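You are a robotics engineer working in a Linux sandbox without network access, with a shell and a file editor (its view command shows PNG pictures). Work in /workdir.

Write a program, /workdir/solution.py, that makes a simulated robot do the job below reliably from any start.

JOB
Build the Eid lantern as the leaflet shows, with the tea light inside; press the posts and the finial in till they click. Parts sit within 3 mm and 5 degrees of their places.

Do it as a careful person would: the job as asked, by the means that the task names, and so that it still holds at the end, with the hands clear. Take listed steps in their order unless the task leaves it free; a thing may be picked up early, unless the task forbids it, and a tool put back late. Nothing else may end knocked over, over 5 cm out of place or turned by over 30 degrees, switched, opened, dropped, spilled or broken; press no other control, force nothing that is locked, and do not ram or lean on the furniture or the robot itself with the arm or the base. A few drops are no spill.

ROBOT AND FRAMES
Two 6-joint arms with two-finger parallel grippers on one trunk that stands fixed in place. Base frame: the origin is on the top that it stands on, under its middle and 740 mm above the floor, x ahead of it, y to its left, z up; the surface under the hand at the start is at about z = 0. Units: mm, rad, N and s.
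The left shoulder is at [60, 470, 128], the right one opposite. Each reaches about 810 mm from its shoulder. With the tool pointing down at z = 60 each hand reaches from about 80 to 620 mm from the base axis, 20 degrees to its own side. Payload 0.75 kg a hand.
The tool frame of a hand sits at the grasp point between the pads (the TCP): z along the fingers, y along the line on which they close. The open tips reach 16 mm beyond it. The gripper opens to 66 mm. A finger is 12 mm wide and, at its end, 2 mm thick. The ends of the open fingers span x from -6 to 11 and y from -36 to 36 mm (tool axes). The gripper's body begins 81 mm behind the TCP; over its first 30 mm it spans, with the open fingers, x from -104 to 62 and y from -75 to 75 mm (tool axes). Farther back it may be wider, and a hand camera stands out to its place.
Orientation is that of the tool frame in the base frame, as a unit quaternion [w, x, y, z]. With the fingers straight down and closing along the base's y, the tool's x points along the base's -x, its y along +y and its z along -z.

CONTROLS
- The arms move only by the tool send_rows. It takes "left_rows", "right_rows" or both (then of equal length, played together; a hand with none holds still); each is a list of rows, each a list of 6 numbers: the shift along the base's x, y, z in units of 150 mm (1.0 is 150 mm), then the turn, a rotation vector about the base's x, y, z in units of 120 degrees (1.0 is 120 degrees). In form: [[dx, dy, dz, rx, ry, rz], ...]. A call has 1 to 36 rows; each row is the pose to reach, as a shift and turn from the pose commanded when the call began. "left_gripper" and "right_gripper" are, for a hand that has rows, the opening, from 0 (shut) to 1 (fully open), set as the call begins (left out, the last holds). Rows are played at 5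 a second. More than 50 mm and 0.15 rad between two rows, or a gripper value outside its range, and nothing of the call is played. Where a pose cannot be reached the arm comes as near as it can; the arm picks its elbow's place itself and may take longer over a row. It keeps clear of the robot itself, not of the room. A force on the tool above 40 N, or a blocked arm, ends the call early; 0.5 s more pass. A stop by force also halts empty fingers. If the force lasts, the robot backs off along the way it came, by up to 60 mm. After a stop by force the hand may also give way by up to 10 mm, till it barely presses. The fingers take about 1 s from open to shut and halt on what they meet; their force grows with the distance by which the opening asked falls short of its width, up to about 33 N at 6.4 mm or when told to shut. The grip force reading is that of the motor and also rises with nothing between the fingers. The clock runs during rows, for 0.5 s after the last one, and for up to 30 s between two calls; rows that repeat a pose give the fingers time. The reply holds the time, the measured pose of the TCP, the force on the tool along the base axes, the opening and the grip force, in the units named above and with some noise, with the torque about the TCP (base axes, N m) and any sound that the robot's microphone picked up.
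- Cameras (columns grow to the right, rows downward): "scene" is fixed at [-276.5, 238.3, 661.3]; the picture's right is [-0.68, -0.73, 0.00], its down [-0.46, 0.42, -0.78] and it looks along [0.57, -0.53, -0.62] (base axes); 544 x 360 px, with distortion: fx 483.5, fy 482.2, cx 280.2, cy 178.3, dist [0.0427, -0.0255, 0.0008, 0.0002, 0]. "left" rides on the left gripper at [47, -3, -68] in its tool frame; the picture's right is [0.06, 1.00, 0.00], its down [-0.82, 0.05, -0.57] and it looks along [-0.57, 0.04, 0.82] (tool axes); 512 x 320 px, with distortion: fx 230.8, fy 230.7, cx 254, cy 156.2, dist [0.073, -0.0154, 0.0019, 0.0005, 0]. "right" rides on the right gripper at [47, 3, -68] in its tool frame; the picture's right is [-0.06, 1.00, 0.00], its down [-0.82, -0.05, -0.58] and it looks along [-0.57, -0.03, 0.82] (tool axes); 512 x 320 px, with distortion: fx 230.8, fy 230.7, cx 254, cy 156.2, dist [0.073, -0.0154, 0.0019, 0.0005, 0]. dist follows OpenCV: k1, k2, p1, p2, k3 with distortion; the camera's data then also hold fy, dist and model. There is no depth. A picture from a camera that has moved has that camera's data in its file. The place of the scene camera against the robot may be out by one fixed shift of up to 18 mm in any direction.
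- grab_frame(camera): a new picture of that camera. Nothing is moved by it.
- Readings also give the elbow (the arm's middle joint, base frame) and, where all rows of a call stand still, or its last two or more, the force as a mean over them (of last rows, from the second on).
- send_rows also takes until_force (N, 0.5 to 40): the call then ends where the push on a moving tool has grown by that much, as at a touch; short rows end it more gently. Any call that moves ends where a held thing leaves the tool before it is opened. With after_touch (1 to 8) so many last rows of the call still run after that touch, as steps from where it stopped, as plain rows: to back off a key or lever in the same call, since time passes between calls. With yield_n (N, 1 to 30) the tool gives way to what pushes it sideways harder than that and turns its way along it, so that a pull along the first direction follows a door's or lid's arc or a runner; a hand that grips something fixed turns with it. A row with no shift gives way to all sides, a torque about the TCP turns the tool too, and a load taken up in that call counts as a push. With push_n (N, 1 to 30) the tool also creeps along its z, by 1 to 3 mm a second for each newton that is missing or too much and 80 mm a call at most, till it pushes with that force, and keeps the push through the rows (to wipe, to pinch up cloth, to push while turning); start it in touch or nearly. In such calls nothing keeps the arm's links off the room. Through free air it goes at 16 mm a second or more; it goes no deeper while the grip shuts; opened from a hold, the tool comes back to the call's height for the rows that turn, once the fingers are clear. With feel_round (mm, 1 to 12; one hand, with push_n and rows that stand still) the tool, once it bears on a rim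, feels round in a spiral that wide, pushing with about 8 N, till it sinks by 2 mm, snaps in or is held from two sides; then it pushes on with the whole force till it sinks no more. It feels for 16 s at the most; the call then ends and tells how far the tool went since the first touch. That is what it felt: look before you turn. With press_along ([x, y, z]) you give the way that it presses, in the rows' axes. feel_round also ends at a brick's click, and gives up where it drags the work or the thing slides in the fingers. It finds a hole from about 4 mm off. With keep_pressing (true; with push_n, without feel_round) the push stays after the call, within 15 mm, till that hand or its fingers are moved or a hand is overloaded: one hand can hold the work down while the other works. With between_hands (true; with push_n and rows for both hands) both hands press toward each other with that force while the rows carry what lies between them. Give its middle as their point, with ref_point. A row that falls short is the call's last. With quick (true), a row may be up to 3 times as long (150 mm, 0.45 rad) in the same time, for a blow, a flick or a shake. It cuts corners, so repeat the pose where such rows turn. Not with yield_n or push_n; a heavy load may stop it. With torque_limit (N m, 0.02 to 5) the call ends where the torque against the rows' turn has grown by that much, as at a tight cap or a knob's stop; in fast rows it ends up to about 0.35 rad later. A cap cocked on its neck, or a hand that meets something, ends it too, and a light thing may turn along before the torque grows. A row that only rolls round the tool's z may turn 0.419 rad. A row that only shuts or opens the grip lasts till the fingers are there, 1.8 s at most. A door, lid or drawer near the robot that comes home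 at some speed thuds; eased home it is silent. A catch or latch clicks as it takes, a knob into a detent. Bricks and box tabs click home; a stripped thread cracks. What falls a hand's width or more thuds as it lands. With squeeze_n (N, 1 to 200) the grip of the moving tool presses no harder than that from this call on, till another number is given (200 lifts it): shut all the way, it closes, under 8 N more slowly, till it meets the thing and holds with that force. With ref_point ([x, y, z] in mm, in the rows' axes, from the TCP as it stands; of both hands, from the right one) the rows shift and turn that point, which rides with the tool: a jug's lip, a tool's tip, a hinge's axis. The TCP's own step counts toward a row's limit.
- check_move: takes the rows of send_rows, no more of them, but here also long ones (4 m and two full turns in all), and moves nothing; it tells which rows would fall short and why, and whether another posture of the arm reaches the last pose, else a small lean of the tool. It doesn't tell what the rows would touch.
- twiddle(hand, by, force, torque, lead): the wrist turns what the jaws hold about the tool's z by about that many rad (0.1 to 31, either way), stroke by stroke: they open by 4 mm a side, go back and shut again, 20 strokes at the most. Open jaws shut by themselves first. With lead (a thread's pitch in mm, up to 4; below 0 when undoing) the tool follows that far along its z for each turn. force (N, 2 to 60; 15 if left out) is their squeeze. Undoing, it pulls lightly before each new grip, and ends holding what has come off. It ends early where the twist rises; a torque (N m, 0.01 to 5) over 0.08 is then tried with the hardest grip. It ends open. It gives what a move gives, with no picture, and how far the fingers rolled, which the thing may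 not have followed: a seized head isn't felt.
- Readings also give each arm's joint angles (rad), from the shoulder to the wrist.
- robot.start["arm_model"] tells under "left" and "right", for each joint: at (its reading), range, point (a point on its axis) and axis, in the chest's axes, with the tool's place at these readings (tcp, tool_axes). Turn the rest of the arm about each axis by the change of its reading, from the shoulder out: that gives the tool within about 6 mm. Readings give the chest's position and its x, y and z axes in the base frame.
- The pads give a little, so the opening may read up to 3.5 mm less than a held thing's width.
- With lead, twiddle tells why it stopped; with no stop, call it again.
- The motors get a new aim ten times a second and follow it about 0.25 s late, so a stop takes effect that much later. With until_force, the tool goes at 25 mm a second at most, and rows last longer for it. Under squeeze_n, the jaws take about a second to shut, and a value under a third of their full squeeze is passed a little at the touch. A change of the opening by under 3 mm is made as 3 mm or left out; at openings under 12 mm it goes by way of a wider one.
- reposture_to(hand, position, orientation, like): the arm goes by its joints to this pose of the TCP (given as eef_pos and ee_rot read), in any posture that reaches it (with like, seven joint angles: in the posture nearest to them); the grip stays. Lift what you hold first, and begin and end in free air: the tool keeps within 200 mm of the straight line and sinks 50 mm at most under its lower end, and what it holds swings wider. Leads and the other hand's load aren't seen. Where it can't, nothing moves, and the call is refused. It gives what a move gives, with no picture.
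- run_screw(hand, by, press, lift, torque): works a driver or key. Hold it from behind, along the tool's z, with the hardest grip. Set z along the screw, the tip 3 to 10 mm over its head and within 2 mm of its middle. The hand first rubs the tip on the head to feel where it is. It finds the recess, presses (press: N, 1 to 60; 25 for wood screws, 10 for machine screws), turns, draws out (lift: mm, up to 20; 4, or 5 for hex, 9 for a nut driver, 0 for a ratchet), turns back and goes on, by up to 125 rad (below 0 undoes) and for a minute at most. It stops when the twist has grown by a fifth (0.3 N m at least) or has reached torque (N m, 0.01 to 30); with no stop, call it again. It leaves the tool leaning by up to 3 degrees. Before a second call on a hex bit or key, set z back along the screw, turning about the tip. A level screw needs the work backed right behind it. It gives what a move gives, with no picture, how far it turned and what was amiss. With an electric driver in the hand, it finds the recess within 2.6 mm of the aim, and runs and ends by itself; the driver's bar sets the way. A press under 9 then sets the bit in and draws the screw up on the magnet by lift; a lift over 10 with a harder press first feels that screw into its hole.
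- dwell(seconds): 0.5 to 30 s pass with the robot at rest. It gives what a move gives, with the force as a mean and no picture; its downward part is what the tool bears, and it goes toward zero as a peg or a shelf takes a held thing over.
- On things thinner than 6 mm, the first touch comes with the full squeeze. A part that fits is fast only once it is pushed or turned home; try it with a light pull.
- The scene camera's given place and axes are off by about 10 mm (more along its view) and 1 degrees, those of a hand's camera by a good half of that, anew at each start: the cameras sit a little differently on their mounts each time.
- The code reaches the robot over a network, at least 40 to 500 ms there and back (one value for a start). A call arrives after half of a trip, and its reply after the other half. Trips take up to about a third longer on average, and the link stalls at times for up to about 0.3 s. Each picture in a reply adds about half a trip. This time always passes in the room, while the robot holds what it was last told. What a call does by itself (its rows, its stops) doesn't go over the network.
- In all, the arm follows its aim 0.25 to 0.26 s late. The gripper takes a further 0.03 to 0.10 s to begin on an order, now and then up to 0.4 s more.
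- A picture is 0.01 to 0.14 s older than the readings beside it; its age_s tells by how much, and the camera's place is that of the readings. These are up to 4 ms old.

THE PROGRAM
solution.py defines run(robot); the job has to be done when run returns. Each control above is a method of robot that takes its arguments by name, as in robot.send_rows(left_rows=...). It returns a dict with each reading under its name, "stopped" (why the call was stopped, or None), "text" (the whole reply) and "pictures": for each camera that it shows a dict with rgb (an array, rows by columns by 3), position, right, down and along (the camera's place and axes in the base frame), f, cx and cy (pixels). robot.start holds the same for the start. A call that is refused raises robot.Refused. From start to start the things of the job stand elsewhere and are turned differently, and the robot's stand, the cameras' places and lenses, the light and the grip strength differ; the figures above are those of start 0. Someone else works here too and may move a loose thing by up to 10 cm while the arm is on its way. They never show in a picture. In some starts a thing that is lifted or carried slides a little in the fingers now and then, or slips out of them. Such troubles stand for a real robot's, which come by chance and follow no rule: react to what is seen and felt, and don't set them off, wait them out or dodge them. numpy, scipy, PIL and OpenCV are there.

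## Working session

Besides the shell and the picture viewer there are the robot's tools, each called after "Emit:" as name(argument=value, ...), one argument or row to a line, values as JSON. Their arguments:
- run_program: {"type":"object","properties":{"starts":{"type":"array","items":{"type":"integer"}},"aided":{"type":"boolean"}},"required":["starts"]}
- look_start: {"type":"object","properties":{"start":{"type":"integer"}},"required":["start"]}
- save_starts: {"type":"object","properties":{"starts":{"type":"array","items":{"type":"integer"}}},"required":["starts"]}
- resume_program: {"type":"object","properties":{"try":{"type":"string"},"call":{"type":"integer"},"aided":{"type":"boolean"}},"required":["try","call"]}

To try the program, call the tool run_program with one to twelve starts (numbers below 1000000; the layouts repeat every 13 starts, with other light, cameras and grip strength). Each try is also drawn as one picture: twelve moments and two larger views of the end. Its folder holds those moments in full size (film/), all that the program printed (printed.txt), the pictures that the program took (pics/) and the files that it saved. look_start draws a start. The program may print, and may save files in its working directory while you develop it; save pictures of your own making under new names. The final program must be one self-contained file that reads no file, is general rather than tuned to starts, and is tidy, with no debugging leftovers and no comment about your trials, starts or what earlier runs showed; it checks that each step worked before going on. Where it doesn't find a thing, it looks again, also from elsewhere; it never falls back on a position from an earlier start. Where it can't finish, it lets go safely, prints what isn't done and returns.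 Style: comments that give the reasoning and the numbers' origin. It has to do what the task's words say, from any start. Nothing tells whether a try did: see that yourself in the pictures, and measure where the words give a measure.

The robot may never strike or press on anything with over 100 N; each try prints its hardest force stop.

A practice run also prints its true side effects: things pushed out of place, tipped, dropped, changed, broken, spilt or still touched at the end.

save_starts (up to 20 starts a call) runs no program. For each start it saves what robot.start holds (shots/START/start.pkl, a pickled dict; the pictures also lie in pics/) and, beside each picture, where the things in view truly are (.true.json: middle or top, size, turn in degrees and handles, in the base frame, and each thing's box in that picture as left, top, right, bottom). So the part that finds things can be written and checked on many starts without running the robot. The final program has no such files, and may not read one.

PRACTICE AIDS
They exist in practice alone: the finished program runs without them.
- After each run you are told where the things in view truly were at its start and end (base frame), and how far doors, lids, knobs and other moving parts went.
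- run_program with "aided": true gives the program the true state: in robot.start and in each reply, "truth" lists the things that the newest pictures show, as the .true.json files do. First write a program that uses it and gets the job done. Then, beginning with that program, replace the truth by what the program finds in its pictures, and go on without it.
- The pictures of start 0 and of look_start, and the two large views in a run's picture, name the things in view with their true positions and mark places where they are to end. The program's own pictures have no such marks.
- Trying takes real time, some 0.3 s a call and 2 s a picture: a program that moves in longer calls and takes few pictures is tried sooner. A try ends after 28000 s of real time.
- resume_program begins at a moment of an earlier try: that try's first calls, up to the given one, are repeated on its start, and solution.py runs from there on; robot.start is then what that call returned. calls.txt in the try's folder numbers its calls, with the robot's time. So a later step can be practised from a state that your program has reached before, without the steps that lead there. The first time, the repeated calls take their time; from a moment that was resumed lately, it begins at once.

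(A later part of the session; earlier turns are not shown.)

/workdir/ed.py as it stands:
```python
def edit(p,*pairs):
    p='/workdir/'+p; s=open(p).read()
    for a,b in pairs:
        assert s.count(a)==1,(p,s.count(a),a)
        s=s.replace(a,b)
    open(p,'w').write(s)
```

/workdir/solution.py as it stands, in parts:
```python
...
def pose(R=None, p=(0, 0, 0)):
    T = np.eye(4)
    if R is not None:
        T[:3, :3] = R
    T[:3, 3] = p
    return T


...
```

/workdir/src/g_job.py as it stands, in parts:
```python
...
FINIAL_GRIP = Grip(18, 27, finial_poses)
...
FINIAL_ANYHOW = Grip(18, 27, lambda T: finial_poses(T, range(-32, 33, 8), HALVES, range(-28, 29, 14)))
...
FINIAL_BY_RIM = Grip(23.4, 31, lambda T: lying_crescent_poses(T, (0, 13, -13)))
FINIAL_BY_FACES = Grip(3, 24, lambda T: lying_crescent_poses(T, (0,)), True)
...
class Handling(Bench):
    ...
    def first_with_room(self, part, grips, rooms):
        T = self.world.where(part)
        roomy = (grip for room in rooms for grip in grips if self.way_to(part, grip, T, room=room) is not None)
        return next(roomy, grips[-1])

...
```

```bash
cd /workdir && cat src/g_job.py
```

```text
# ---------------------------------------------------------------- grips and seats

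class Grip:
    """How a part is taken: its width between the pads, their opening on the way to it, a function that
    lists the tool's poses for the part's pose, and whether the pads lie on flat faces. Grips are deep, since
    a part may slide down. `views` says how far aside of those poses, and above, the camera sees how it sits."""

    def __init__(self, width, opening, poses, flats=False, views=((0, 45), (0, 85))):
        self.width, self.opening, self.poses, self.flats, self.views = width, opening, poses, flats, views


class Seat:
    """A part's pose on another thing, the turns about its z that are as good, and the height above it
    at which a near miss leaves the part."""

    def __init__(self, on, T, turns, rim):
        self.on, self.pose, self.turns, self.rim = on, T, turns, rim


def pinch(point, heading, lean=0.0):
    """The tool's pose with its fingertips at a point."""
    return shift(*point) @ aimed(heading, lean * DEG) @ shift(*-FINGERTIP)


def post_poses(T):
    return [T @ pinch((0, 0, POST_LENGTH - 25), heading, lean) for heading in QUARTERS for lean in range(0, 25, 4)]


def fallen_post_poses(places, angles, roll=0):
    """At places along it, at angles to it (0 is from its top) and rolled against its faces, with the tips
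    5 mm past its axis, and without the rest of it meeting the hand."""
    grips = [pinch((0, 0, z), way + off * DEG, a) @ shift(z=5)
             for z, way, a, off in itertools.product(places, QUARTERS, angles, sorted({roll, -roll}))]
    grips = [G for G in grips if HAND.distance(apply(inv(G), POST.cloud())) > 5]
    return lambda T: [T @ G for G in grips]


def panel_poses(T):
    """It leans in its slot, and the fingers will set it upright. The camera has to see its near lower corner,
    so the more the hand must lean for reach, the nearer to that edge it grips. Beyond 12 degrees the upper
    corner would be in the pads' shadow; then it grips in the middle, where a slide won't turn the panel."""
    T = flat(*T[:2, 3], yaw_of(T), T[2, 3])
    across = {lean: 22 - 0.7 * lean - PANEL_WIDTH / 2 if lean <= 12 else 0 for lean in range(0, 49, 4)}
    return [T @ turn(Z * a) @ pinch((x, 0, PANEL_HEIGHT - 20), 0, lean) for a in HALVES for lean, x in across.items()]


def tea_light_poses(T, headings=ALL_ROUND, leans=(0,), height=RING_HEIGHT):
    """As low on its wall as the ring will let the fingertips go."""
    return [pinch(T[:3, 3] + (height + abs(lean) / 10) * Z, heading, lean) @ shift(x=1.5)
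            for heading in headings for lean in leans]


def roof_poses(T):
    return [T @ pinch((0, 0, COLLAR_TOP - 16), heading, lean) for heading in QUARTERS for lean in (0, 8, 16, 24)]


def finial_poses(T, leans=(32,), ways=(np.pi,), rolls=(0, 14, -14)):
    """High on the barrel, with the tips past its axis to a millimetre over the table. It has to be stood up
    by a quarter turn, so the hand leans a third of that toward the peg, and the rest back over the roof."""
    x, y, z = apply(T, (0, 0, 12))
    along = flat(x, y, np.arctan2(T[1, 2], T[0, 2]), z)
    return [along @ turn(X * roll * DEG) @ pinch((0, 0, 0), way, lean) @ shift(z=6.5)
            for way in ways for lean in leans for roll in rolls]


def lying_crescent_poses(T, skews):
    """Across the crescent, with the hand not rolled: it is 3 mm thick on 23 mm of width, and would tip over."""
    middle, along = apply(T, (0, 0, CRESCENT_MIDDLE)), np.arctan2(T[1, 2], T[0, 2])
    return [pinch(middle, along + way + skew * DEG, lean) @ shift(z=5)
            for way in HALVES for skew in skews for lean in range(-32, 33, 8)]


def crescent_poses(T, yaw):
    """For the standing finial: on the crescent's solid foot, with the pads in the plane that it is to take."""
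    return [pinch(apply(T, (0, 0, 20)), yaw + a, lean) for a in HALVES for lean in range(0, 45, 4)]


POST_GRIP = Grip(16, 36, post_poses, True)
TEA_LIGHT_GRIP = Grip(38, 62, tea_light_poses)
# A panel's height shows only from the side, and so do the posts under the roof.
PANEL_GRIP = Grip(2, 20, panel_poses, True, [(aside, 45) for aside in (-70, 70, -45, 45)])
ROOF_GRIP = Grip(28, 50, roof_poses, False, [(aside, 45) for aside in (125, -125, 90, -90)])
FINIAL_GRIP = Grip(18, 27, finial_poses)
# Held near its top and at 60 degrees at most, a post can be stood up with the hand clear of the table.
POST_BY_TOP = Grip(16, 30, fallen_post_poses((85, 70), range(-60, 61, 10)), True)
# For fetching them out of a tight spot, any grip will do.
POST_ANYHOW = [Grip(16, 28, fallen_post_poses((50, 70, 30, 92, 8), range(-130, 131, 10), roll), True)
               for roll in (0, 16, 32)]
TEA_LIGHT_ANYHOW = Grip(38, 56, lambda T: tea_light_poses(T, leans=(0, 12, -12, 24, -24, 36)))
FINIAL_ANYHOW = Grip(18, 27, lambda T: finial_poses(T, range(-32, 33, 8), HALVES, range(-28, 29, 14)))
# The crescent's rim is round, so the pads may meet it askew. Where it stands on that, they take its faces.
FINIAL_BY_RIM = Grip(23.4, 31, lambda T: lying_crescent_poses(T, (0, 13, -13)))
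FINIAL_BY_FACES = Grip(3, 24, lambda T: lying_crescent_poses(T, (0,)), True)


def squared(T, flats):
    """A thing's pose in the tool frame once the pads have shut on it: its axis lies between them,
    and with `flats` a pair of its faces lies against them. What is taken askew on purpose stays so."""
    axis = T[:3, 2]
    if abs(axis[1]) > 0.15:
        return T
    T = shift(*FINGERTIP) @ turn(np.cross(axis, unit(axis * (1, 0, 1)))) @ shift(*-FINGERTIP) @ T
    if flats:
        T = T @ turn(Z * wrap(np.arctan2(T[1, 1], T[1, 0]), 90 * DEG))
    return shift(y=-T[1, 3]) @ T


# ---------------------------------------------------------------- taking parts and putting them down

class Handling(Bench):
    JOSTLED = spread([1.5, 1.5, 0], [0, 0, 0.8])
    # The pads keep a part in their plane to a few tenths; within it, it may sit anyhow.
    IN_GRIP = spread([1, 0.2, 1], [0.35, 1.5, 0.35])
    CREEP = spread([0.3, 0.05, 0.5], [0.05, 0.3, 0.05])
    DROPPED = spread([1.5, 1.5, 3], [3, 3, 3])
    FAST = spread([0.1] * 3, [0.1, 0.1, 0.3])
    # Where room is scarce, less will do; last of all a fingertip may graze an edge.
    ROOMS = (4, 1.5, 0, -1)
    earlier_clicks = 0

    def see(self, *things):
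        """Learn from a new picture. Returns those of the things that it does not show."""
        picture = self.arm.look()
        if self.held:
            self.follow_slide(picture)
        missing = self.study(picture, *things)
        if not missing:
            return []
        for root in {thing.root() for thing in missing} - {self.held}:
            self.world.doubt(root, self.sweep_spread.get(root, self.DROPPED) * 0.6)
        return self.study(picture, *things)

    def reconsider(self, picture, part, poses, play):
        """A part's long edges can hide from a plain fit that it has shifted along them. So other poses are
        tried, each give or take `play`, and one is taken if it fits clearly better. Returns whether one is."""
        world, kept = self.world, part.pose
        best, cov, fit = kept, world.cov.copy(), world.fit([picture], [part])
        merit, count = fit.merits[part] + 0.03, fit.counts[part]
        for T in poses:
            world.put(part, T, play, part.on)
            fit = world.fit([picture], [part])
            if fit.merits[part] > merit and fit.counts[part] > 0.6 * count and fit.shows(part):
                best, merit = fit.poses[part], fit.merits[part]
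        part.pose, world.cov = best, cov
        return best is not kept

    def follow_slide(self, picture):
        """The held part may have slid down in the fingers."""
        part, up = self.held, self.arm.tool()[2, :3]
        self.world.doubt(part, self.CREEP)
        # A round part may also roll. One with flat faces turns only as far as its weight has a lever.
        flats = part in self.posts + self.panels
        lever = np.linalg.norm(np.cross(apply(part.pose, part.shape.corners.mean(0)) - FINGERTIP, up))
        play = spread([1.5, 0.15, 2.5], [0.3, 0.8 + lever / 5, 0.3]) if flats else spread([1.5, 0.3, 2.5], [1, 4, 2])
        lower = [shift(*-drop * up) @ squared(part.pose, flats) for drop in (1, 5, 9, 13)]
        if self.reconsider(picture, part, lower, play):
            self.world.doubt(part, self.IN_GRIP)

    def jostled(self, thing):
        """A thing may have slid a little since it was last seen, and panels may lean the other way."""
        self.world.doubt(thing, self.JOSTLED)
        for panel in self.panels:
            if panel.on is thing is self.rack:
                self.world.doubt(panel, spread([0.3, 0.5, 0], [2, 0, 0.3]))

    def over(self, seat, height, a=0.0):
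        return self.world.where(seat.on) @ seat.pose @ flat(0, 0, a, height)

    def way_to(self, part, grip, T, seat=None, ignore=(), coming=(), room=4):
        """Which of a grip's poses is best for a part at T; None if there is none. The hand is to reach the
        seat with it, and to be 12 mm clear of obstacles yet to come, as pressing drags the base that far."""
        obstacles, poses = self.obstacles([part, *ignore]), grip.poses(T)

        def suits(k):
            ends = [self.over(seat, seat.rim, a) @ inv(T) @ poses[k] for a in seat.turns] if seat else []
            return (all(self.best([poses[k]], grip.opening, cloud, 12) is not None for cloud in coming)
                    and (not seat or self.best(ends, grip.width, obstacles, 6, 30) is not None))
        # What it lies on is no obstacle, as the grips are made to stay just clear of that.
        under = (np.linalg.norm(obstacles[:, :2] - T[:2, 3], axis=1) < 6) & (obstacles[:, 2] < T[2, 3] + 5)
        standing = obstacles[obstacles[:, 2] > obstacles[under, 2].max(initial=0) + 1]
        return self.best(poses, grip.opening, standing, room, suits=suits)

    def first_with_room(self, part, grips, rooms):
        T = self.world.where(part)
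        roomy = (grip for room in rooms for grip in grips if self.way_to(part, grip, T, room=room) is not None)
        return next(roomy, grips[-1])

    def take(self, part, grip, seat=None, ignore=()):
        """Shut the fingers on a part, with a look from 60 and from 20 mm above."""
        arm, world, root = self.arm, self.world, part.root()
        # A part is looked for together with what it is on. But the roof hides that, and on the roof
        # the finial hardly shows from above, gold on gold.
        under = part if part is self.roof else part.on or part
        sought = (under,) if under is self.roof else (under, part)
        for _ in range(4):
            for room in self.ROOMS:
                k = self.way_to(part, grip, world.where(part), seat, ignore, room=room)
                if k is not None:
                    break
            else:
                raise Trouble(f"the hand finds no way to take the {part.name}")

            def above(height):
                return self.reachable(backed(grip.poses(world.where(part))[k], height))
            self.travel(above(60), grip.opening)
            self.jostled(root)
            # The less room there is, the higher up the hand begins to feel its way.
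            for height in (20, 11 - room):
                missing, idle = self.see(*sought), arm.force[2]
                if missing or not arm.straight(above(height)):
                    break
            if under in missing:
                self.search(root)
                continue
            if root is not self.base:
                self.homes[part] = Seat(part.on, part.pose, HALVES, RACK_DEPTH)
            if missing:
                raise Lost(f"the {part.name} is not where it was")
            if arm.stopped == "out of reach":
                continue
            if arm.force[2] > idle + 7 or not arm.funnel(FINGERTIP, apply(above(0), FINGERTIP), 3.5):
                arm.relax()
            arm.grip(0)
            # The pads give, so the opening reads up to 3.5 mm short; on nothing they read 0.
            # A loose post may be caught by two of its edges, which are 22.6 mm apart.
            if max(grip.width - 4.5, 0.4) < arm.opening < (23 if root in self.posts else grip.width + 2):
                flats = grip.flats and arm.opening < grip.width + 2
                world.put(part, squared(inv(arm.tool()) @ world.where(part), flats), self.IN_GRIP, arm)
                self.held = part
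                return
            arm.grip(grip.opening)
        raise Trouble(f"the {part.name} could not be gripped")

    def pick(self, part, grip, seat=None, ignore=()):
        """Take a part and lift it till it is clear of everything."""
        self.take(part, grip, seat, ignore)
        T = self.world.where(part)
        around = apply(inv(T), self.obstacles())
        lift = next(h for h in range(22, 400, 10) if part.shape.distance(around - h * T[2, :3]) > 6)
        self.arm.straight(self.reachable(raised(self.arm.tool(), lift)), 10, free=False)
        if part is self.finial:
            # Its roll hardly shows before it is taken, and a fit meets the crescent only from within 10 degrees.
            rolled = [part.pose @ turn(Z * roll * DEG) for roll in range(-75, 91, 15)]
            self.reconsider(self.arm.look(), part, rolled, spread([1.5, 0.3, 2.5], [4, 4, 3]))
            self.world.doubt(part, spread([0, 0, 0], [4, 1, 2]))

    def let_go(self, T, on, opening, play):
        """Open and rise. The part is then thought to be at T on what carries it, give or take `play`."""
        if self.arm.opening < opening - 3:
            self.arm.relax()
            self.arm.grip(opening)
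        self.world.put(self.held, T, play, on)
        self.held = None
        self.rise(45)
        self.jostled(self.base)

    def lay(self, T):
        """Lower the held part onto the table or the board, at T, and let go."""
        arm, part = self.arm, self.held
        self.travel(raised(T @ inv(part.pose), 25))
        self.see(part)
        arm.straight(raised(T @ inv(part.pose), 8), 10)
        arm.funnel(part.pose[:3, 3], T[:3, 3] - 3 * Z)
        opening = arm.opening + (20 if part in self.posts else 11)
        self.let_go(T, None, opening, self.sweep_spread[part] * (1, 1, 0.1, 1, 1, 1))

    def set_down(self):
        """Lower whatever is between the fingers till something bears it, and open them."""
        arm = self.arm
        if arm.holding > 0.4:
            arm.funnel(FINGERTIP, apply(arm.tool(), FINGERTIP) * (1, 1, 0))
            arm.relax()
            arm.grip(arm.opening + 15)

    def put_back(self):
        """Return the held part to where it was taken from."""
        part, home = self.held, self.homes[self.held]
        if home.on is None:
            self.lay(home.pose)
        else:
            self.enter(home, 20, 2, 3)
            self.let_go(home.pose, home.on, self.arm.opening + 15, self.DROPPED / 2)

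    def on_board(self, spot, margin):
        if not self.world.known(self.board):
            return False
< truncated lines 289-380 >
... self.world.where(part)
        for newtons in range(12, 31, 4):
            if arm.clicks <= self.earlier_clicks:
                arm.push(part.pose[:3, 3], newtons)
        arm.relax(10)
        arm.grip(36)
        clicked = arm.clicks > self.earlier_clicks
        self.let_go(seat.pose if clicked else place, seat.on, 36, self.FAST if clicked else self.DROPPED / 2)
        return clicked

    def way_to_shove(self, part):
        """The tool's pose and its step for pushing a part toward more room with the shut fingertips, or None."""
        arm, T = self.arm, self.world.where(part)
        corners, obstacles = apply(T, part.shape.corners), self.obstacles([part])
        floor = corners[:, 2].min()
        middle = np.r_[(corners.min(0) + corners.max(0))[:2] / 2, floor + 5]
        standing = obstacles[obstacles[:, 2] > floor + 3]

        def room(p):
            """Tall things count as nearer, and so do the ends of the arm's reach and of the area."""
            away = np.linalg.norm(standing[:, :2] - p[:2], axis=1) - 0.6 * np.minimum(standing[:, 2] - floor, 120)
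            return min(away.min(), 480 - np.linalg.norm((p - arm.shoulder)[:2]), *(p[:2] - self.AREA[0] - 40))
        shoves = []
        for way in (about_z(a)[:, 0] for a in ALL_ROUND):
            free = itertools.takewhile(lambda s: part.shape.distance(apply(inv(T), standing - way * s)) > -1.5,
                                       range(10, 81, 10))
            shoves += [(room(middle + way * s), s, way) for s in list(free)[-1:] if s >= 30]
        shoves = [shove for shove in shoves if shove[0] > min(room(middle), 20)]
        tilts = [(lean, 0) for lean in (0, 20, -20, 38, -38)] + [(0, roll) for roll in (20, -20, 42, -42)]
        hands = [aimed(a, lean * DEG, roll * DEG) @ shift(*-FINGERTIP) for a in ALL_ROUND[::2] for lean, roll in tilts]
        for _, length, way in sorted(shoves, key=lambda shove: -shove[0]):
            behind = ((middle - corners) @ way).max() + 12
            starts = [shift(*middle - way * behind) @ hand for hand in hands]

            def suits(k):
                stops = [shift(*way * s) @ starts[k] for s in np.linspace(0, length + 12, 9)]
                return (all(arm.joints_for(U) is not None and self.clearance(U, standing, 0) > 1 for U in stops)
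                        and all(self.may_go_down(U, 4) for U in stops[4::4]))
            k = self.best(starts, 0, standing, 1, suits=suits)
            if k is not None:
                return starts[k], way * (length + 12)
        return None

    def shove(self, part):
        """Push a small part out of a place where the hand can't take it, and find it again."""
        arm, way = self.arm, self.way_to_shove(part)
        if way:
            start, step = way
            self.travel(raised(start, 35), 0)
            middle, before = part.shape.corners.mean(0), part.pose
            self.see(part)
            start = shift(*apply(part.pose, middle) - apply(before, middle)) @ start
            arm.straight(raised(start, 7))
            if not arm.funnel(FINGERTIP, apply(start, FINGERTIP), 3.5):
                # The tips have touched down, and would jam if they were dragged along.
                start = raised(arm.tool(), 3)
                arm.relax()
                arm.straight(start, free=False)
            arm.straight(shift(*step) @ start, 10, free=False)
            self.rise(45)
        self.search(part)

    def visit(self, part, grip):
        """Whether one of a grip's views shows a part. If they miss what it stands on, too, that is sought first."""
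        missing = []
        for _ in range(2):
            if part.on in missing:
                self.search(part.root())
            for aside, height in grip.views:
                views = [self.reachable(raised(T, height) @ shift(y=aside)) for T in grip.poses(self.world.where(part))]
                k = self.best(views, self.arm.opening, self.obstacles(), headroom=0)
                if k is not None:
                    self.travel(views[k])
                    missing = self.see(part.on, part)
                    if not missing:
                        return True
        return False

    def seated(self, part):
        """Whether a part was last seen down in its seat and upright. A near miss leaves it 4 mm high or more."""
        off = inv(self.seats[part].pose) @ part.pose
        near = np.linalg.norm(off[:2, 3]) < 3 and abs(off[2, 3]) < 2.5
        return part.on is self.seats[part].on and near and tilt_of(off) < 3 * DEG

    def sits(self, part, grip):
        if not self.visit(part, grip):
            raise Lost(f"the {part.name} is not seen in its place")
        return self.seated(part)

    def recover(self, part, grip):
        """Find a lost part. Near its slot in the rack or near its seat, it may have dropped into that;
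        a post may also have landed beside the hole, standing on its peg."""
        if self.held:
            # The fingers may have caught it again by a thin end, such as the tea light's flame.
            self.arm.grip(0)
            self.set_down()
        last, self.held = self.world.where(part)[:2, 3], None
        self.world.put(part, self.world.where(part), self.DROPPED)
        self.rise(45)
        for seat in (self.homes.get(part), self.seats[part]):
            if seat and seat.on and np.linalg.norm(self.over(seat, 0)[:2, 3] - last) < 40:
                self.world.put(part, seat.pose, self.DROPPED, seat.on)
                seen = self.visit(part, grip)
                if part in self.posts:
                    beside = [seat.pose @ shift(x, y, PEG_LENGTH) for x in (-9, 0, 9) for y in (-9, 0, 9)]
                    if self.reconsider(self.arm.look(), part, beside, spread([4, 4, 1], [0.5, 0.5, 12])):
                        self.world.put(part, part.pose, self.DROPPED, seat.on)
                        seen = self.visit(part, grip)
                if seen:
                    return
        self.search(part)


# ---------------------------------------------------------------- the job

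class Job(Handling):
    def __init__(self, robot):
        super().__init__(robot)
        self.to_do = self.posts + [self.tea_light] + self.panels + [self.roof, self.finial]

    def plan(self):
        """Every part's seat, in the leaflet's order.

        The hand will stand the finial up pointing square to the green panels, and its wrist can't do
        that along the line from the shoulder. So the purple panels are to face more nearly that way."""
        x, y, _ = abs(apply(inv(self.base.pose), self.arm.shoulder))
        purple = 0.0 if y > x else 90 * DEG
        self.seats = {post: Seat(self.base, socket, QUARTERS, PEG_LENGTH) for post, socket in zip(self.posts, SOCKETS)}
        self.seats[self.tea_light] = Seat(self.base, shift(z=BASE_TOP), QUARTERS, RING_HEIGHT)
        panels = sorted(self.panels, key=lambda panel: panel.shape is not PANELS["purple"])
        for panel, side in zip(panels, purple + QUARTERS[[0, 2, 1, 3]]):
            self.seats[panel] = Seat(self.base, turn(Z * side) @ shift(y=42, z=BASE_TOP), HALVES, POST_LENGTH)
        self.seats[self.roof] = Seat(self.base, shift(z=POST_TOP - EAVE_DEPTH), QUARTERS, EAVE_DEPTH)
        self.seats[self.finial] = Seat(self.roof, flat(0, 0, purple + 90 * DEG, COLLAR_TOP), HALVES, FINIAL_PEG)

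    @property
    def crescent_grip(self):
        return Grip(3, 28, lambda T: crescent_poses(T, yaw_of(self.over(self.seats[self.finial], 0))), True,
                    [(aside, 45) for aside in (95, -95, 70, -70)])

    def free(self, part):
        """Move a small part aside if the hand won't be able to take it once the earlier parts are in."""
        grip, anyhow = TEA_LIGHT_GRIP, [TEA_LIGHT_ANYHOW]
        if part is self.finial:
            grip, anyhow = FINIAL_GRIP, [FINIAL_ANYHOW, FINIAL_BY_RIM if abs(part.pose[2, 0]) < 0.5 else FINIAL_BY_FACES]
        order = list(self.seats)
        earlier = [t for t in order[:order.index(part)] if t.root() is not self.base]
        coming = [apply(self.over(self.seats[t], 0), t.shape.cloud()) for t in earlier]
        if self.way_to(part, grip, self.world.where(part), None, earlier, coming) is None:
            self.pick(part, self.first_with_room(part, anyhow, self.ROOMS))
            self.lay(self.free_spot(part.shape.rest, grip, earlier, coming))
        return True

    def stand_up(self, post):
        """Stand a fallen post on its peg. If it has to be taken in a way that won't do for that,
        it is laid down where there is room for a better grip."""
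        self.pick(post, self.first_with_room(post, [POST_BY_TOP] + POST_ANYHOW, [1.5]))
        try:
            self.lay(self.free_spot(shift(z=PEG_LENGTH), POST_GRIP))
        except Trouble:
            self.lay(self.free_spot(shift(z=8) @ turn(X * 90 * DEG) @ shift(z=-POST_LENGTH / 2), POST_BY_TOP))

    def set_post(self, post):
        seat = self.seats[post]
        if tilt_of(self.world.where(post)) > 10 * DEG:
            self.stand_up(post)
            return False
        if self.seated(post):
            self.take(post, POST_GRIP)
        else:
            self.pick(post, POST_GRIP, seat)
            self.enter(seat, 36, 5, 8)
        return self.click(seat)

    def set_tea_light(self, light):
        """Square to the base, the hand's body passes between the posts."""
        seat = self.seats[light]
        square_on = Grip(38, 52, lambda T: tea_light_poses(T, yaw_of(self.base.pose) + QUARTERS, height=9))
        if not self.seated(light):
            if light.on is self.base:
                self.pick(light, square_on, ignore=self.posts)
            else:
                self.free(light)
                self.pick(light, TEA_LIGHT_GRIP)
            # It is round, so it is counted as turned the way that the hand holds it.
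            light.pose = light.pose @ turn(Z * -yaw_of(aimed(0) @ light.pose))
            self.enter(seat, 44, 0.5, 3, ignore=self.posts + [self.base])
            self.let_go(seat.pose, self.base, 45, spread([1, 1, 2], [3, 3, 0.01]))
        return self.sits(light, square_on)

    def set_panel(self, panel):
        arm, world, seat = self.arm, self.world, self.seats[panel]
        if not self.seated(panel):
            self.pick(panel, PANEL_GRIP, seat)
            a = self.enter(seat, 2, POST_LENGTH - 14, 0)
            # It goes down till it stands, or till the fingers are about to meet a post.
            posts = np.vstack([apply(world.where(post), POST.cloud()) for post in self.posts])
            lowest = next(h for h in range(0, 200, 2)
                          if self.clearance(self.over(seat, h, a) @ inv(panel.pose), posts, load=False) > 1)
            arm.funnel(panel.pose[:3, 3], self.over(seat, lowest + 1)[:3, 3], 15, 6)
            # The grooves leave it only its height, and it ends no higher than where it is let go.
            drop = (inv(self.over(seat, 0)) @ world.where(panel))[2, 3]
            self.let_go(seat.pose, self.base, 16, spread([0.3, 0.3, np.clip(drop / 2, 0.7, 3)], [0.2] * 3))
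        return self.sits(panel, PANEL_GRIP)

    def set_roof(self, roof):
        """The roof hides the lantern from the hand's camera, so that is looked at from both sides."""
        seat = self.seats[roof]
        if not self.seated(roof):
            self.pick(roof, ROOF_GRIP, seat)
            self.enter(seat, 50, 0, 4, ((110, 35), (-110, 35)))
            self.let_go(seat.pose, self.base, 44, spread([1.5, 1.5, 2.5], [2, 2, 1.5]))
        return self.sits(roof, ROOF_GRIP)

    def set_finial(self, finial):
        """The grip that stands it up holds it from the side, where the wrist gives way under a press.
        So it is only stood in its hole. Then flat pads on the crescent turn it true, and press it from above."""
        seat = self.seats[finial]
        if finial.on is None:
            self.free(finial)
            roughly = Seat(seat.on, seat.pose, np.add.outer(HALVES, np.arange(-30, 31, 15) * DEG).ravel(), seat.rim)
            self.pick(finial, FINIAL_GRIP, roughly)
            a = self.enter(roughly, 20, 3, 3)
            self.let_go(seat.pose @ flat(0, 0, a, 1), seat.on, 36, spread([0.3, 0.3, 1], [1.5, 1.5, 4]))
        if not self.visit(finial, self.crescent_grip):
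            raise Lost("the finial does not stand in its hole")
        self.take(finial, self.crescent_grip)
        return self.click(seat) and self.sits(finial, self.crescent_grip)

    def do(self, step, part, grip):
        """Repeat a step till it works. A part that is lost on the way is found again. After any other trouble
        a held part is put back, to be taken afresh; if that goes on, a small one is pushed to where it lies better."""
        self.earlier_clicks, troubles, last = self.arm.clicks, 0, None
        for _ in range(16):
            try:
                if isinstance(last, Lost):
                    self.recover(part, grip)
                elif self.held:
                    self.put_back()
                elif last and troubles > 1 and part is not self.roof and part.on is None:
                    self.shove(part)
                last = None
                if step(part):
                    return
            except Lost as loss:
                last = loss
            except Trouble as trouble:
                last, troubles = trouble, troubles + 1
                if troubles == 6:
                    raise
        raise Trouble(f"the {part.name} does not stay in its place")

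    def make_room(self):
        """Where this fails, it is tried again when the part's turn has come."""
        for part, grip in ((self.tea_light, TEA_LIGHT_GRIP), (self.finial, FINIAL_GRIP)):
            with contextlib.suppress(Trouble):
                self.do(self.free, part, grip)

    def assemble(self):
        steps = {POST: (self.set_post, POST_GRIP), TEA_LIGHT: (self.set_tea_light, TEA_LIGHT_GRIP),
                 ROOF: (self.set_roof, ROOF_GRIP), FINIAL: (self.set_finial, self.crescent_grip)}
        for part in [part for part in self.seats if part in self.to_do]:
            step, grip = steps.get(part.shape, (self.set_panel, PANEL_GRIP))
            self.do(step, part, grip)
            self.to_do.remove(part)

    def withdraw(self):
        """Take the hand away. What it still holds is put back, or else set down where it is."""
            if self.held:
                self.put_back()
        with contextlib.suppress(Trouble, Lost):
            self.set_down()
        self.held = None
        with contextlib.suppress(Trouble):
            self.rise(80)


def run(robot):
    job = Job(robot)
    try:
        job.survey()
        job.plan()
        job.make_room()
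        job.assemble()
        print("The lantern is built.")
    except Exception as trouble:  # whatever it was, the hand must not be left holding or pressing
        print(f"Stopped: {trouble}. Not in place: {', '.join(part.name for part in job.to_do)}.")
    job.withdraw()
```

```bash
cd /workdir && sed -n 285,385p src/g_job.py; cat ed.py; cat ev.sh
```

```text
    def on_board(self, spot, margin):
        if not self.world.known(self.board):
            return False
        return (np.abs(apply(inv(self.board.pose), (*spot, 0))[:2]) < BOARD.corners[:, :2].max(0) - margin).all()

    def free_spot(self, rest, grip, ignore=(), coming=()):
        """The nearest place in which to lay the held part, resting so, with ample room to take it by `grip`."""
        arm, part, obstacles = self.arm, self.held, self.obstacles()
        here, radius = self.world.where(part)[:2, 3], max(np.abs(apply(rest, part.shape.corners)[:, :2]).max(), 35) + 15
        standing = obstacles[obstacles[:, 2] > BOARD_TOP + 1]
        # If it sits rolled in the fingers, it is laid down rolled, to keep the hand off the table.
        rolls = (0, 90, -90, 180) if part in self.posts else sorted(range(-90, 91, 10), key=abs)
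        rests = [rest @ turn(Z * roll * DEG) for roll in rolls]
        rest = next((T for T in rests if self.clearance(T @ inv(part.pose), obstacles[:0], load=False) > 0), rest)
        spots = [np.array([x, y]) for x in range(130, 520, 25) for y in range(-600, -80, 25)]
        spots = [spot for spot in spots if 220 < np.linalg.norm(arm.shoulder[:2] - spot) < 490]
        for room, spot in itertools.product((12, 5), sorted(spots, key=lambda p: np.linalg.norm(p - here))):
            # It has to be the bare table, or the bare board well within its edges.
            near = obstacles[np.linalg.norm(obstacles[:, :2] - spot, axis=1) < radius, 2]
            if len(near) and not (near.max() < BOARD_TOP + 1 and self.on_board(spot, radius - 10)):
                continue
            inward = np.arctan2(*(arm.shoulder[:2] - spot)[::-1])
            lies = [flat(*spot, inward + a, near.max(initial=0)) @ rest for a in ALL_ROUND[::2]]
            hands = [T @ inv(part.pose) for T in lies]

            def roomy(k):
                return self.way_to(part, grip, lies[k], None, ignore, coming, room) is not None
            # A round part has room in all its turns or in none.
            if part.shape.repeats or roomy(0):
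                k = self.best(hands, grip.opening, standing,
                              suits=lambda k: roomy(k) and self.free_route(raised(hands[k], 25)))
                if k is not None:
                    return lies[k]
        raise Trouble(f"there is no free spot for the {part.name}")

    def hover(self, seat, a, looks):
        """Bring the held part over its seat by way of some (aside, height) looks. Returns what they miss."""
        for n, (aside, height) in enumerate(looks):
            T = self.over(seat, seat.rim + height, a) @ inv(self.held.pose)
            if aside:
                views = [T @ shift(abs(aside) / 4, aside * share) for share in (1, 0.8, 0.6)]
                self.travel(next((U for U in views if self.arm.joints_for(U) is not None), self.reachable(views[0])))
            elif n:
                self.arm.straight(T, 10)
            else:
                self.travel(T)
            if not n:
                self.jostled(seat.on.root())
            missing = self.see(seat.on, self.held)
            if missing:
                return missing
        if looks[-1][0]:
            self.travel(self.over(seat, seat.rim + 25, a) @ inv(self.held.pose))
            self.arm.straight(self.over(seat, seat.rim + 10, a) @ inv(self.held.pose), 10)
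        return []

    def enter(self, seat, opening, goal, newtons, looks=((0, 22), (0, 9)), ignore=()):
        """Lower the held part to `goal` mm above its seat and press with so many newtons; with none, it has
        to get there freely. It is in once a picture shows it clearly below the rim, or the fingertips down
        on the rim; else it is tried again, also a little aside. Returns the turn that was used."""
        arm, world, part = self.arm, self.world, self.held
        low = part.shape.corners[:, 2].min()
        # How far the pictures may be out: a panel is seen edge-on, and the finial is small and round.
        unsure = (4, 0.3) if part in self.panels else (1.2, 1.2) if part is self.finial else (0.6, 0.6)
        for aside in np.array([(0, 0), (0, 0), (0.4, 1), (-0.4, -1), (1, -0.4), (-1, 0.4), (0, 0)]) * unsure:
            ends = [self.over(seat, seat.rim, a) @ inv(part.pose) for a in seat.turns]
            k = self.best(ends, opening, self.obstacles(ignore), 2.5)
            if k is None:
                raise Trouble(f"the hand finds no way to bring the {part.name} to its place")
            missing = self.hover(seat, seat.turns[k], looks)
            if seat.on in missing:
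                self.search(seat.on.root())
            if missing:
                continue
            tip = apply(part.pose, (0, 0, low))
            for height, give in ((seat.rim + 1.5, 6), (goal, 2.5)):
                freely = arm.funnel(tip, apply(self.over(seat, height + low), (*aside, 0)), 2.5, give)
            if newtons:
                arm.push(tip, newtons)
            world.doubt(part, self.IN_GRIP)
            self.jostled(seat.on.root())
            # From here the roof hides what it is put on.
            self.see(*([part] if part is self.roof else [seat.on, part]))
            height, tips = apply(inv(self.over(seat, 0)) @ arm.tool(), [part.pose[:3, 3], FINGERTIP])[:, 2]
            if (newtons or freely) and (height < max(seat.rim - 3.5, (seat.rim + goal) / 2) or tips < seat.rim + 1.5):
                return seat.turns[k]
            arm.relax()
            arm.straight(raised(arm.tool(), max(seat.rim - height, 0) + 15), 10, free=False)
        raise Trouble(f"the {part.name} does not go into its place")

    def click(self, seat):
        """Press the held part ever harder till the microphone hears it click, and let go. Returns whether it did.
        The force is taken off slowly, since a jerk can pop the part out again."""
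        arm, part = self.arm, self.held
        place = inv(self.world.where(seat.on)) @ self.world.where(part)
        for newtons in range(12, 31, 4):
            if arm.clicks <= self.earlier_clicks:
                arm.push(part.pose[:3, 3], newtons)
        arm.relax(10)
        arm.grip(36)
def edit(p,*pairs):
    p='/workdir/'+p; s=open(p).read()
    for a,b in pairs:
        assert s.count(a)==1,(p,s.count(a),a)
        s=s.replace(a,b)
    open(p,'w').write(s)
#!/bin/bash
# events and attempts per step of a run
for d in runs/$1_start*; do
 echo -n "${d#runs/}: "; awk '/== checkpoint/{if($3!="survey"&&$3>="02")printf "%d",n; n=0} /look/&&prev~/inch|push/{n++} !/!!/{prev=$0}' $d/log.txt; echo " $(cat $d/printed.txt | head -3 | cut -c1-200)"
 grep -h "!!\|MISSING\|pop\|thud" $d/log.txt | sed -e 's/  */ /g' -e 's/look .*MISSING/MISSING/' -e 's/grip.*//' | cut -c1-${2:-120} | sed 's/^/      /'
done
```

```bash
cd /workdir && cat src/a_head.py src/d_arm.py
```

```text
"""Builds the Eid lantern with the right arm, in the leaflet's order: four posts into the base, the tea light,
the purple panels, the green ones, the roof, and the finial with its crescent parallel to the green panels.

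The arm's readings are out by millimetres and degrees, and the parts have about a millimetre of play. So the
hand's camera leads: edge models of the parts are fitted to its pictures, and one filter learns from them
where the things are, how the held part sits in the fingers, and what the arm's errors are. The base stays
where it stands, and the left arm only gets out of the way.
"""
import contextlib
import itertools
import re

import cv2
import numpy as np
from scipy.spatial import ConvexHull
from scipy.spatial.transform import Rotation


# ---------------------------------------------------------------- rigid motions (4 x 4, mm and rad)

X, Y, Z = np.eye(3)
DEG = np.pi / 180
QUARTERS = np.arange(4) * 90 * DEG
HALVES = QUARTERS[::2]
ALL_ROUND = np.arange(24) * 15 * DEG


def pose(R=None, p=(0, 0, 0)):
    T = np.eye(4)
    if R is not None:
        T[:3, :3] = R
    T[:3, 3] = p
    return T


def shift(x=0.0, y=0.0, z=0.0):
    return pose(p=(x, y, z))


def turn(rotvec):
    return pose(cv2.Rodrigues(np.array(rotvec, float))[0])


def flat(x, y, yaw, z=0.0):
    """An upright pose."""
    return shift(x, y, z) @ turn(Z * yaw)


def nudge(v):
    """The pose for six numbers: a shift and a rotation vector."""
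    return pose(turn(v[3:6])[:3, :3], v[:3])


def six(T):
    return np.r_[T[:3, 3], Rotation.from_matrix(T[:3, :3]).as_rotvec()]


def inv(T):
    return pose(T[:3, :3].T, -T[:3, :3].T @ T[:3, 3])


def apply(T, points):
    return np.asarray(points, float) @ T[:3, :3].T + T[:3, 3]


def unit(v):
    return v / np.maximum(np.linalg.norm(v, axis=-1, keepdims=True), 1e-12)


def wrap(angle, period=2 * np.pi):
    return (angle + period / 2) % period - period / 2


def yaw_of(T):
    return np.arctan2(T[1, 0] - T[0, 1], T[0, 0] + T[1, 1])


def tilt_of(T):
    return np.arccos(np.clip(T[2, 2], -1, 1))


def gap(A, B):
    """The shift and the rotation vector, in the outer frame's axes, that take pose A to pose B."""
    return np.r_[B[:3, 3] - A[:3, 3], Rotation.from_matrix(B[:3, :3] @ A[:3, :3].T).as_rotvec()]


def moved(T, v):
    """The reverse of gap()."""
    return pose(turn(v[3:])[:3, :3] @ T[:3, :3], T[:3, 3] + v[:3])


# ---------------------------------------------------------------- the arm

class Trouble(Exception):
    """A step did not work; the text says what was seen or felt."""


class Lost(Exception):
    """A part has left the fingers, or is not seen where it was put."""


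    """A thing is not found from any view, so there is no use in trying on."""


def about_z(angle):
    c, s = np.cos(angle), np.sin(angle)
    return np.array([[c, -s, 0], [s, c, 0], [0, 0, 1]])


def about_y(angle):
    c, s = np.cos(angle), np.sin(angle)
    return np.array([[c, 0, s], [0, 1, 0], [-s, 0, c]])


def aimed(heading, lean=0.0, roll=0.0):
    """Fingers down, the camera looking toward `heading`; `lean` swings the tips that way, `roll` sideways."""
    return pose(about_z(heading)) @ turn(X * roll) @ pose(about_y(np.pi - lean))


def eased(rows):
    """Shares of a way for about that many full-speed rows, starting and ending gently."""
    n = int(np.ceil(rows))
    weights = np.ones(max(n, 1)) if n < 3 else np.r_[0.3, 0.7, np.ones(n - 2), 0.7, 0.3]
    return np.cumsum(weights) / weights.sum()


class Arm:
    """One arm: waist, shoulder, elbow, forearm roll, wrist pitch and wrist roll, all 0 when it points up.

    Poses handed in and out are true ones: the readings corrected by `errors`, which the pictures teach.
    """

    # A joint comes to rest off its aim by droop and by friction against the way it came, each with a
    # part that grows with the joint's load. These are first guesses (rad); every free move refines them.
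    LAG = np.array([[0, -6, 0, 0], [3, 3, 13, -13], [0, 0, 9, -7], [-1, -2, 0, 0], [2, -3, 0, 0], [0, -4, 0, 0]]) * 1e-3
    LAG_SPREAD = np.array([3, 3, 5, 4]) * 1e-3
    LAG_SCATTER = 2.5e-3
    # N m per rad, from pressing on the table.
    STIFFNESS = np.array([43, 265, 227, 78, 37, 10.4])
    # Joint zero errors (6), sag of joints 2 to 5 under their load (4), the hand's seat (6).
    ERROR_SPREAD = np.r_[0.2 * DEG, [1.5 * DEG] * 2, [3 * DEG] * 3, [0.6 * DEG] * 4, 1.5, 1.5, 2.5, [0.3 * DEG] * 3]

    def __init__(self, robot, side):
        self.robot, self.side = robot, side
        model = robot.start["arm_model"][side]
        _, shoulder, _, elbow, _, wrist, _ = np.array(model["point"])
        self.shoulder = shoulder + robot.start["chest position"]
        self.upper, self.fore = np.linalg.norm(elbow - shoulder), np.linalg.norm(wrist - elbow)
        self.hand = np.linalg.norm(model["tcp"] - wrist)
        outward = unit((wrist - shoulder) * (1, 1, 0))
        self.crook = np.arctan2((elbow - shoulder) @ outward, (elbow - shoulder)[2]) - model["at"][1]
        # Kept 0.08 rad off the stops, and off the straight elbow, where the arm loses its way out.
        self.limits = np.delete(model["range"], 2, 0) + (0.08, -0.08)
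        self.limits[2, 0] = 0.5
        self.errors = np.zeros(len(self.ERROR_SPREAD))
        self.lag, self.lag_cov = self.LAG.copy(), np.tile(np.diag(self.LAG_SPREAD ** 2), (6, 1, 1))
        self.way = np.zeros(6)
        self._take(robot.start)
        self.aim = self.q.copy()
        self.gains, self.mount, self._mounts = 1.0, None, []
        self.clicks, self.stopped, self.holding, self.adrift = 0, None, 0, True

    # ---- kinematics

    def frames(self, q):
        """The read pose of the tool, the joints' axes and a point on each."""
        waist = about_z(q[0])
        elbow = self.shoulder + waist @ about_y(q[1] + self.crook)[:, 2] * self.upper
        forearm = waist @ about_y(q[1] + q[2])
        wrist = elbow + forearm[:, 2] * self.fore
        rolled = forearm @ about_z(q[3])
        R = rolled @ about_y(q[4]) @ about_z(q[5])
        axes = np.array([Z, waist[:, 1], waist[:, 1], forearm[:, 2], rolled[:, 1], R[:, 2]])
        points = np.array([self.shoulder, self.shoulder, elbow, wrist, wrist, wrist])
        return pose(R, wrist + R[:, 2] * self.hand), axes, points

    def load(self, q):
        """The weight's torque on each joint, as the lever of the hand's middle over 300 mm."""
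        T, axes, points = self.frames(q)
        arms = T[:3, 3] - 100 * T[:3, 2] - points
        return (axes[:, 1] * arms[:, 0] - axes[:, 0] * arms[:, 1]) / 300 * (0, 1, 1, 1, 1, 0)

    def inverse(self, T):
        """The joints for a read pose, with the wrist bent the way that it is; None if out of reach."""
        x, y, z = T[:3, 3] - T[:3, 2] * self.hand - self.shoulder
        span, a, b = np.linalg.norm((x, y, z)), self.upper, self.fore
        if not abs(a - b) < span < a + b:
            return None
        waist, slant = np.arctan2(y, x), np.arctan2(np.hypot(x, y), z)
        shoulder = slant - np.arccos((a * a + span * span - b * b) / (2 * a * span)) - self.crook
        forearm = slant + np.arccos((b * b + span * span - a * a) / (2 * b * span))
        W = (about_z(waist) @ about_y(forearm)).T @ T[:3, :3]
        s = np.copysign(1, self.posture[5])
        return np.array([waist, shoulder, forearm - shoulder, np.arctan2(s * W[1, 2], s * W[0, 2]),
                         s * tilt_of(W), np.arctan2(s * W[2, 1], -s * W[2, 0])])

    def tool(self, q=None, errors=None):
        """The true pose of the tool."""
        q, errors = self.q if q is None else q, self.errors if errors is None else errors
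        return self.frames(q + errors[:6] + np.r_[0, errors[6:10], 0] * self.load(q))[0] @ nudge(errors[10:])

    def joints_for(self, T, near=None):
        """The readings at which the tool is truly at T; None if the arm can't get there."""
        q = self.q if near is None else near
        for _ in range(4):
            q = self.inverse(T @ inv(self.tool(q)) @ self.frames(q)[0])
            if q is None:
                return None
        # With the wrist nearly straight, its two rolling joints would have to swing wildly.
        return q if ((q > self.limits[:, 0]) & (q < self.limits[:, 1])).all() and abs(q[4]) > 0.3 else None

    # ---- moving

    def _take(self, reply):
        w, x, y, z = reply[self.side + "_ee_rot"]
        self.read = pose(Rotation.from_quat([x, y, z, w]).as_matrix(), reply[self.side + "_eef_pos"])
        self.posture = [float(angle) for angle in reply[self.side + "_joint angles"]]
        self.q = self.inverse(self.read)
        self.opening = reply[self.side + "_opening"]
        self.force = np.array(reply.get(self.side + "_mean force", reply[self.side + "_ft_force"]))

    def wake(self):
        """Rows count from the commanded pose, which is unknown at the start and after a stop. One small
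        absolute move, in free air, makes it known. Where that is refused, the lag learns the offset."""
        T = shift(z=10) @ self.read
        if self.adrift and self.inverse(T) is not None:
            x, y, z, w = Rotation.from_matrix(T[:3, :3]).as_quat()
            with contextlib.suppress(self.robot.Refused):
                self._take(self.robot.reposture_to(hand=self.side, position=T[:3, 3].tolist(),
                                                   orientation=[w, x, y, z], like=self.posture))
                self.aim, self.way = self.inverse(T), np.zeros(6)
        self.adrift = False

    def _rows(self, aims):
        begin, units = self.frames(self.aim)[0], np.repeat([150, 120 * DEG], 3)
        return {self.side + "_rows": [(gap(begin, self.frames(aim)[0]) / units).tolist() for aim in aims]}

    def balks(self, path, passing=0):
        """Whether the robot says that it would fall short on a way of joints, after the first `passing` of them."""
        aims = [q - self.lag_at(q, np.zeros(6)) for q in path]
        try:
            short = self.robot.check_move(**self._rows(aims))["text"].partition("(")[0]
        except self.robot.Refused:
            return False
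        return any(int(row) > passing for row in re.findall(r"\d+", short))

    def send(self, aims, opening=None, **options):
        """Play joint aims as rows. Returns False if the robot ended the call early."""
        if opening is not None:
            options[self.side + "_gripper"] = float(np.clip(opening / 66, 0, 1))
            self.holding = 0
        aims = self._filled(aims)
        for first in range(0, len(aims), 36):
            chunk = aims[first:first + 36]
            try:
                reply = self.robot.send_rows(**self._rows(chunk), **options)
            except self.robot.Refused as refusal:
                raise Trouble(f"a move was refused ({refusal})")
            self._take(reply)
            heard = reply["text"].partition("heard")[2]
            self.clicks += heard.count("snap") + heard.count("click") - heard.count("pop")
            self.stopped, self.aim = reply["stopped"], np.array(chunk[-1])
            if "out of reach" in reply["text"]:
                self.stopped = self.stopped or "out of reach"
            if self.stopped:
                self.aim, self.way, self.adrift = self.q.copy(), np.zeros(6), True
            if self.opening < self.holding / 3:
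                self.holding = 0
                raise Lost("the part has left the fingers")
            if self.stopped:
                return False
        return True

    def _filled(self, aims):
        """Put rows in between where two aims are farther apart than a row may be (50 mm, 0.15 rad)."""
        rows, last = [], self.aim
        for aim in aims:
            step = gap(self.frames(last)[0], self.frames(aim)[0])
            shares = np.linalg.norm(step[:3]) / 46, np.linalg.norm(step[3:]) / 0.14, abs(aim - last).max() / 0.2
            n = int(max(shares)) + 1
            rows += [last + (aim - last) * k / n for k in range(1, n + 1)]
            last = aim
        return rows

    def _terms(self, q, way):
        load = self.load(q)
        return np.c_[np.ones(6), way, load, way * abs(load)]

    def lag_at(self, q, way):
        return (self.lag * self._terms(q, way)).sum(1)

    def follow(self, path, opening=None, free=True):
        """Lead the joints through `path`, each aim ahead by what that joint needs in its direction."""
        aims, last, way, run = [], self.q, self.way.copy(), np.zeros(6)
        for q in path:
            # A joint is turned round only for 1.5 mrad or more; less is lost in the scatter.
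            going = (np.abs(q - last) > 1.5e-3) | ((q - last) * way > 0)
            now = np.where(going, np.sign(q - last), way)
            run = np.where(now == way, run, 0) + going * np.abs(q - last)
            way, last = now, np.where(going, q, last)
            aims.append(last - self.lag_at(last, way))
        self.way = way
        if not self.send(aims + aims[-1:], opening):
            return False
        terms = self._terms(self.q, way)
        surprise = self.q - self.aim - self.lag_at(self.q, way)
        for j in np.flatnonzero((run > 0.015) & (np.abs(surprise) < 0.02) & (free and not self.adrift)):
            gain = self.lag_cov[j] @ terms[j] / (terms[j] @ self.lag_cov[j] @ terms[j] + self.LAG_SCATTER ** 2)
            self.lag[j] += gain * surprise[j]
            self.lag_cov[j] += 0.002 * np.diag(self.LAG_SPREAD ** 2) - np.outer(gain, terms[j] @ self.lag_cov[j])
        return True

    def arc_to(self, goal, speed=45.0, start=None):
        """The joints along a way to the joints `goal`, all turning at once, at up to `speed` mm a row."""
        start = self.q if start is None else start
        probe = [self.frames(start + (goal - start) * s)[0] for s in np.linspace(0, 1, 9)]
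        steps = np.array([gap(a, b) for a, b in zip(probe, probe[1:])])
        shifts, turns = np.linalg.norm(steps[:, :3], axis=1), np.linalg.norm(steps[:, 3:], axis=1)
        return [start + (goal - start) * s for s in eased(8 * max(shifts.max() / speed, turns.max() / 0.135))]

    def line_to(self, T, speed=20.0, start=None):
        """The joints along a straight way to T; None if the arm can't keep to it."""
        path = [self.q if start is None else start]
        here = self.tool(path[0])
        step = gap(here, T)
        for s in eased(max(np.linalg.norm(step[:3]) / speed, np.linalg.norm(step[3:]) / 0.1)):
            path.append(self.joints_for(moved(here, step * s), path[-1]))
            if path[-1] is None:
                return None
        return path[1:]

    def straight(self, T, speed=20.0, opening=None, free=True):
        path = self.line_to(T, speed)
        if path is None:
            raise Trouble(f"the hand cannot reach {T[:3, 3].round()}")
        return self.follow(path, opening, free)

    def inch(self, down, aside=(0, 0), rows=1):
        """A small step down, and as far aside as shoulder and elbow can go without turning round.

        Turns of the commanded pose arrive in lumps of about 10 mrad and a joint that turns round is
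        uncertain by a millimetre, while a plain shift with loaded joints is followed to 0.4 mm."""
        command = self.frames(self.aim)[0]
        outward = about_z(self.q[0])[:, 0]
        across = np.cross(Z, outward)
        aside = np.r_[aside, 0]

        def change(step):
            return self.inverse(shift(*step) @ command) - self.aim
        sinking, reaching = change(-Z * down)[1:3], change(outward * (aside @ outward))[1:3]
        share = min([1.0] + [-0.9 * s / r for s, r in zip(sinking, reaching) if s * r < 0])
        step = -Z * down + outward * (aside @ outward) * share
        sideways = aside @ across
        if abs(sideways) > 0.25:
            way = self.way.copy()
            way[0] = np.sign(sideways)
            slack = abs(self.q - self.aim - self.lag_at(self.q, way))[0] if way[0] != self.way[0] else 0
            radius = (command[:3, 3] - self.shoulder) @ outward
            step, self.way = step + across * (sideways + 0.8 * way[0] * slack * radius), way
        return self.send([self.aim + change(step * k / rows) for k in range(1, rows + 1)] + [self.aim + change(step)])

    def funnel(self, point, goal, step=3.0, give=2.5):
        """Sink till `point` (tool frame) is at `goal`, steering on the way; returns whether it got there.

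        Free steps come out a quarter short at worst, and their force varies by 3 N. So it counts as held up
        once the force has grown by 7 N, or by 2 N with the steps short by `give` mm more."""
        missing, behind, least = goal - apply(self.tool(), point), 0, self.force[2]
        for _ in range(int(-missing[2] / (0.75 * step)) + 5):
            down = min(step, -missing[2])
            if down < 0.6:
                return True
            if not self.inch(down, 0.9 * missing[:2], 1 + int(down / 5)):
                break
            before, missing = missing[2], goal - apply(self.tool(), point)
            behind, least = max(behind + 0.75 * down - (missing[2] - before), 0), min(least, self.force[2])
            if self.force[2] - least > (2 if behind > give else 7):
                break
        return False

    def push(self, point, newtons):
        """Press straight down through `point` (tool frame). A shift of the command would also push
        sideways, so each joint is aimed past its reading by just the torque that the force needs."""
        _, axes, points = self.frames(self.q)
        torque = np.cross(axes, apply(self.read, point) - points) @ (-Z * newtons) / 1000
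        self.way = np.where(np.abs(torque) > 0.05 * newtons, np.sign(torque), 0)
        aim = self.q - self.lag_at(self.q, self.way) + torque / self.STIFFNESS
        return self.send([(self.aim + aim) / 2, aim, aim, aim])

    def relax(self, ramp=2):
        """Take the force off without moving: each aim goes to the middle of its joint's slack."""
        self.way = np.zeros(6)
        aim = self.q - self.lag_at(self.q, self.way)
        return self.send(list(np.linspace(self.aim, aim, ramp + 1)[1:]) + [aim])

    def grip(self, opening):
        """The fingers take a second from open to shut, and may begin half a second late."""
        self.send([self.aim] * (3 + int(5 * abs(opening - self.opening) / 66)), opening)
        self.holding = 0 if opening else self.opening

    # ---- seeing

    def look(self):
        """A picture from this hand, with the joints at which it was taken."""
        picture = Picture(self.robot.grab_frame(camera=self.side)["pictures"][self.side], self.gains)
        # The camera's pose is given with more digits than the tool's, so it tells the joints better.
        self._mounts.append(six(inv(self.read) @ picture.read))
        self.nominal_mount = nudge(np.mean(self._mounts, 0))
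        self.q = picture.q = self.inverse(picture.read @ inv(self.nominal_mount))
        picture.opening = self.opening
        return picture

    def camera(self, picture, errors=None):
        return self.tool(picture.q, errors) @ self.mount
```

```bash
cd /workdir && python3 - <<'EOF'
from ed import edit
edit('src/g_job.py',
("""            grip, anyhow = FINIAL_GRIP, [FINIAL_ANYHOW, FINIAL_BY_RIM if abs(part.pose[2, 0]) < 0.5 else FINIAL_BY_FACES]
""",
"""            lies_flat = abs(part.pose[2, 0]) < 0.5
            grip, anyhow = FINIAL_GRIP, [FINIAL_ANYHOW, FINIAL_BY_RIM if lies_flat else FINIAL_BY_FACES]
"""),
("""    def first_with_room(self, part, grips, rooms):
""",
"""    def first_with_room(self, part, grips, rooms):
        \"\"\"The first of some grips that leaves the most room, else the last.\"\"\"
"""))
EOF
awk 'length>120 {print FILENAME": "FNR}' src/*.py; ./build.sh && cp solution.py /tmp/cand_074.py && rm -rf /tmp/src_074 && cp -r src /tmp/src_074; python3 -m pyflakes solution.py 2>&1 | head; grep -n "print\|open(" solution.py
```

```text
2192 solution.py
python3.13: No module named pyflakes
2189:        print("The lantern is built.")
2191:        print(f"Stopped: {trouble}. Not in place: {', '.join(part.name for part in job.to_do)}.")
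```

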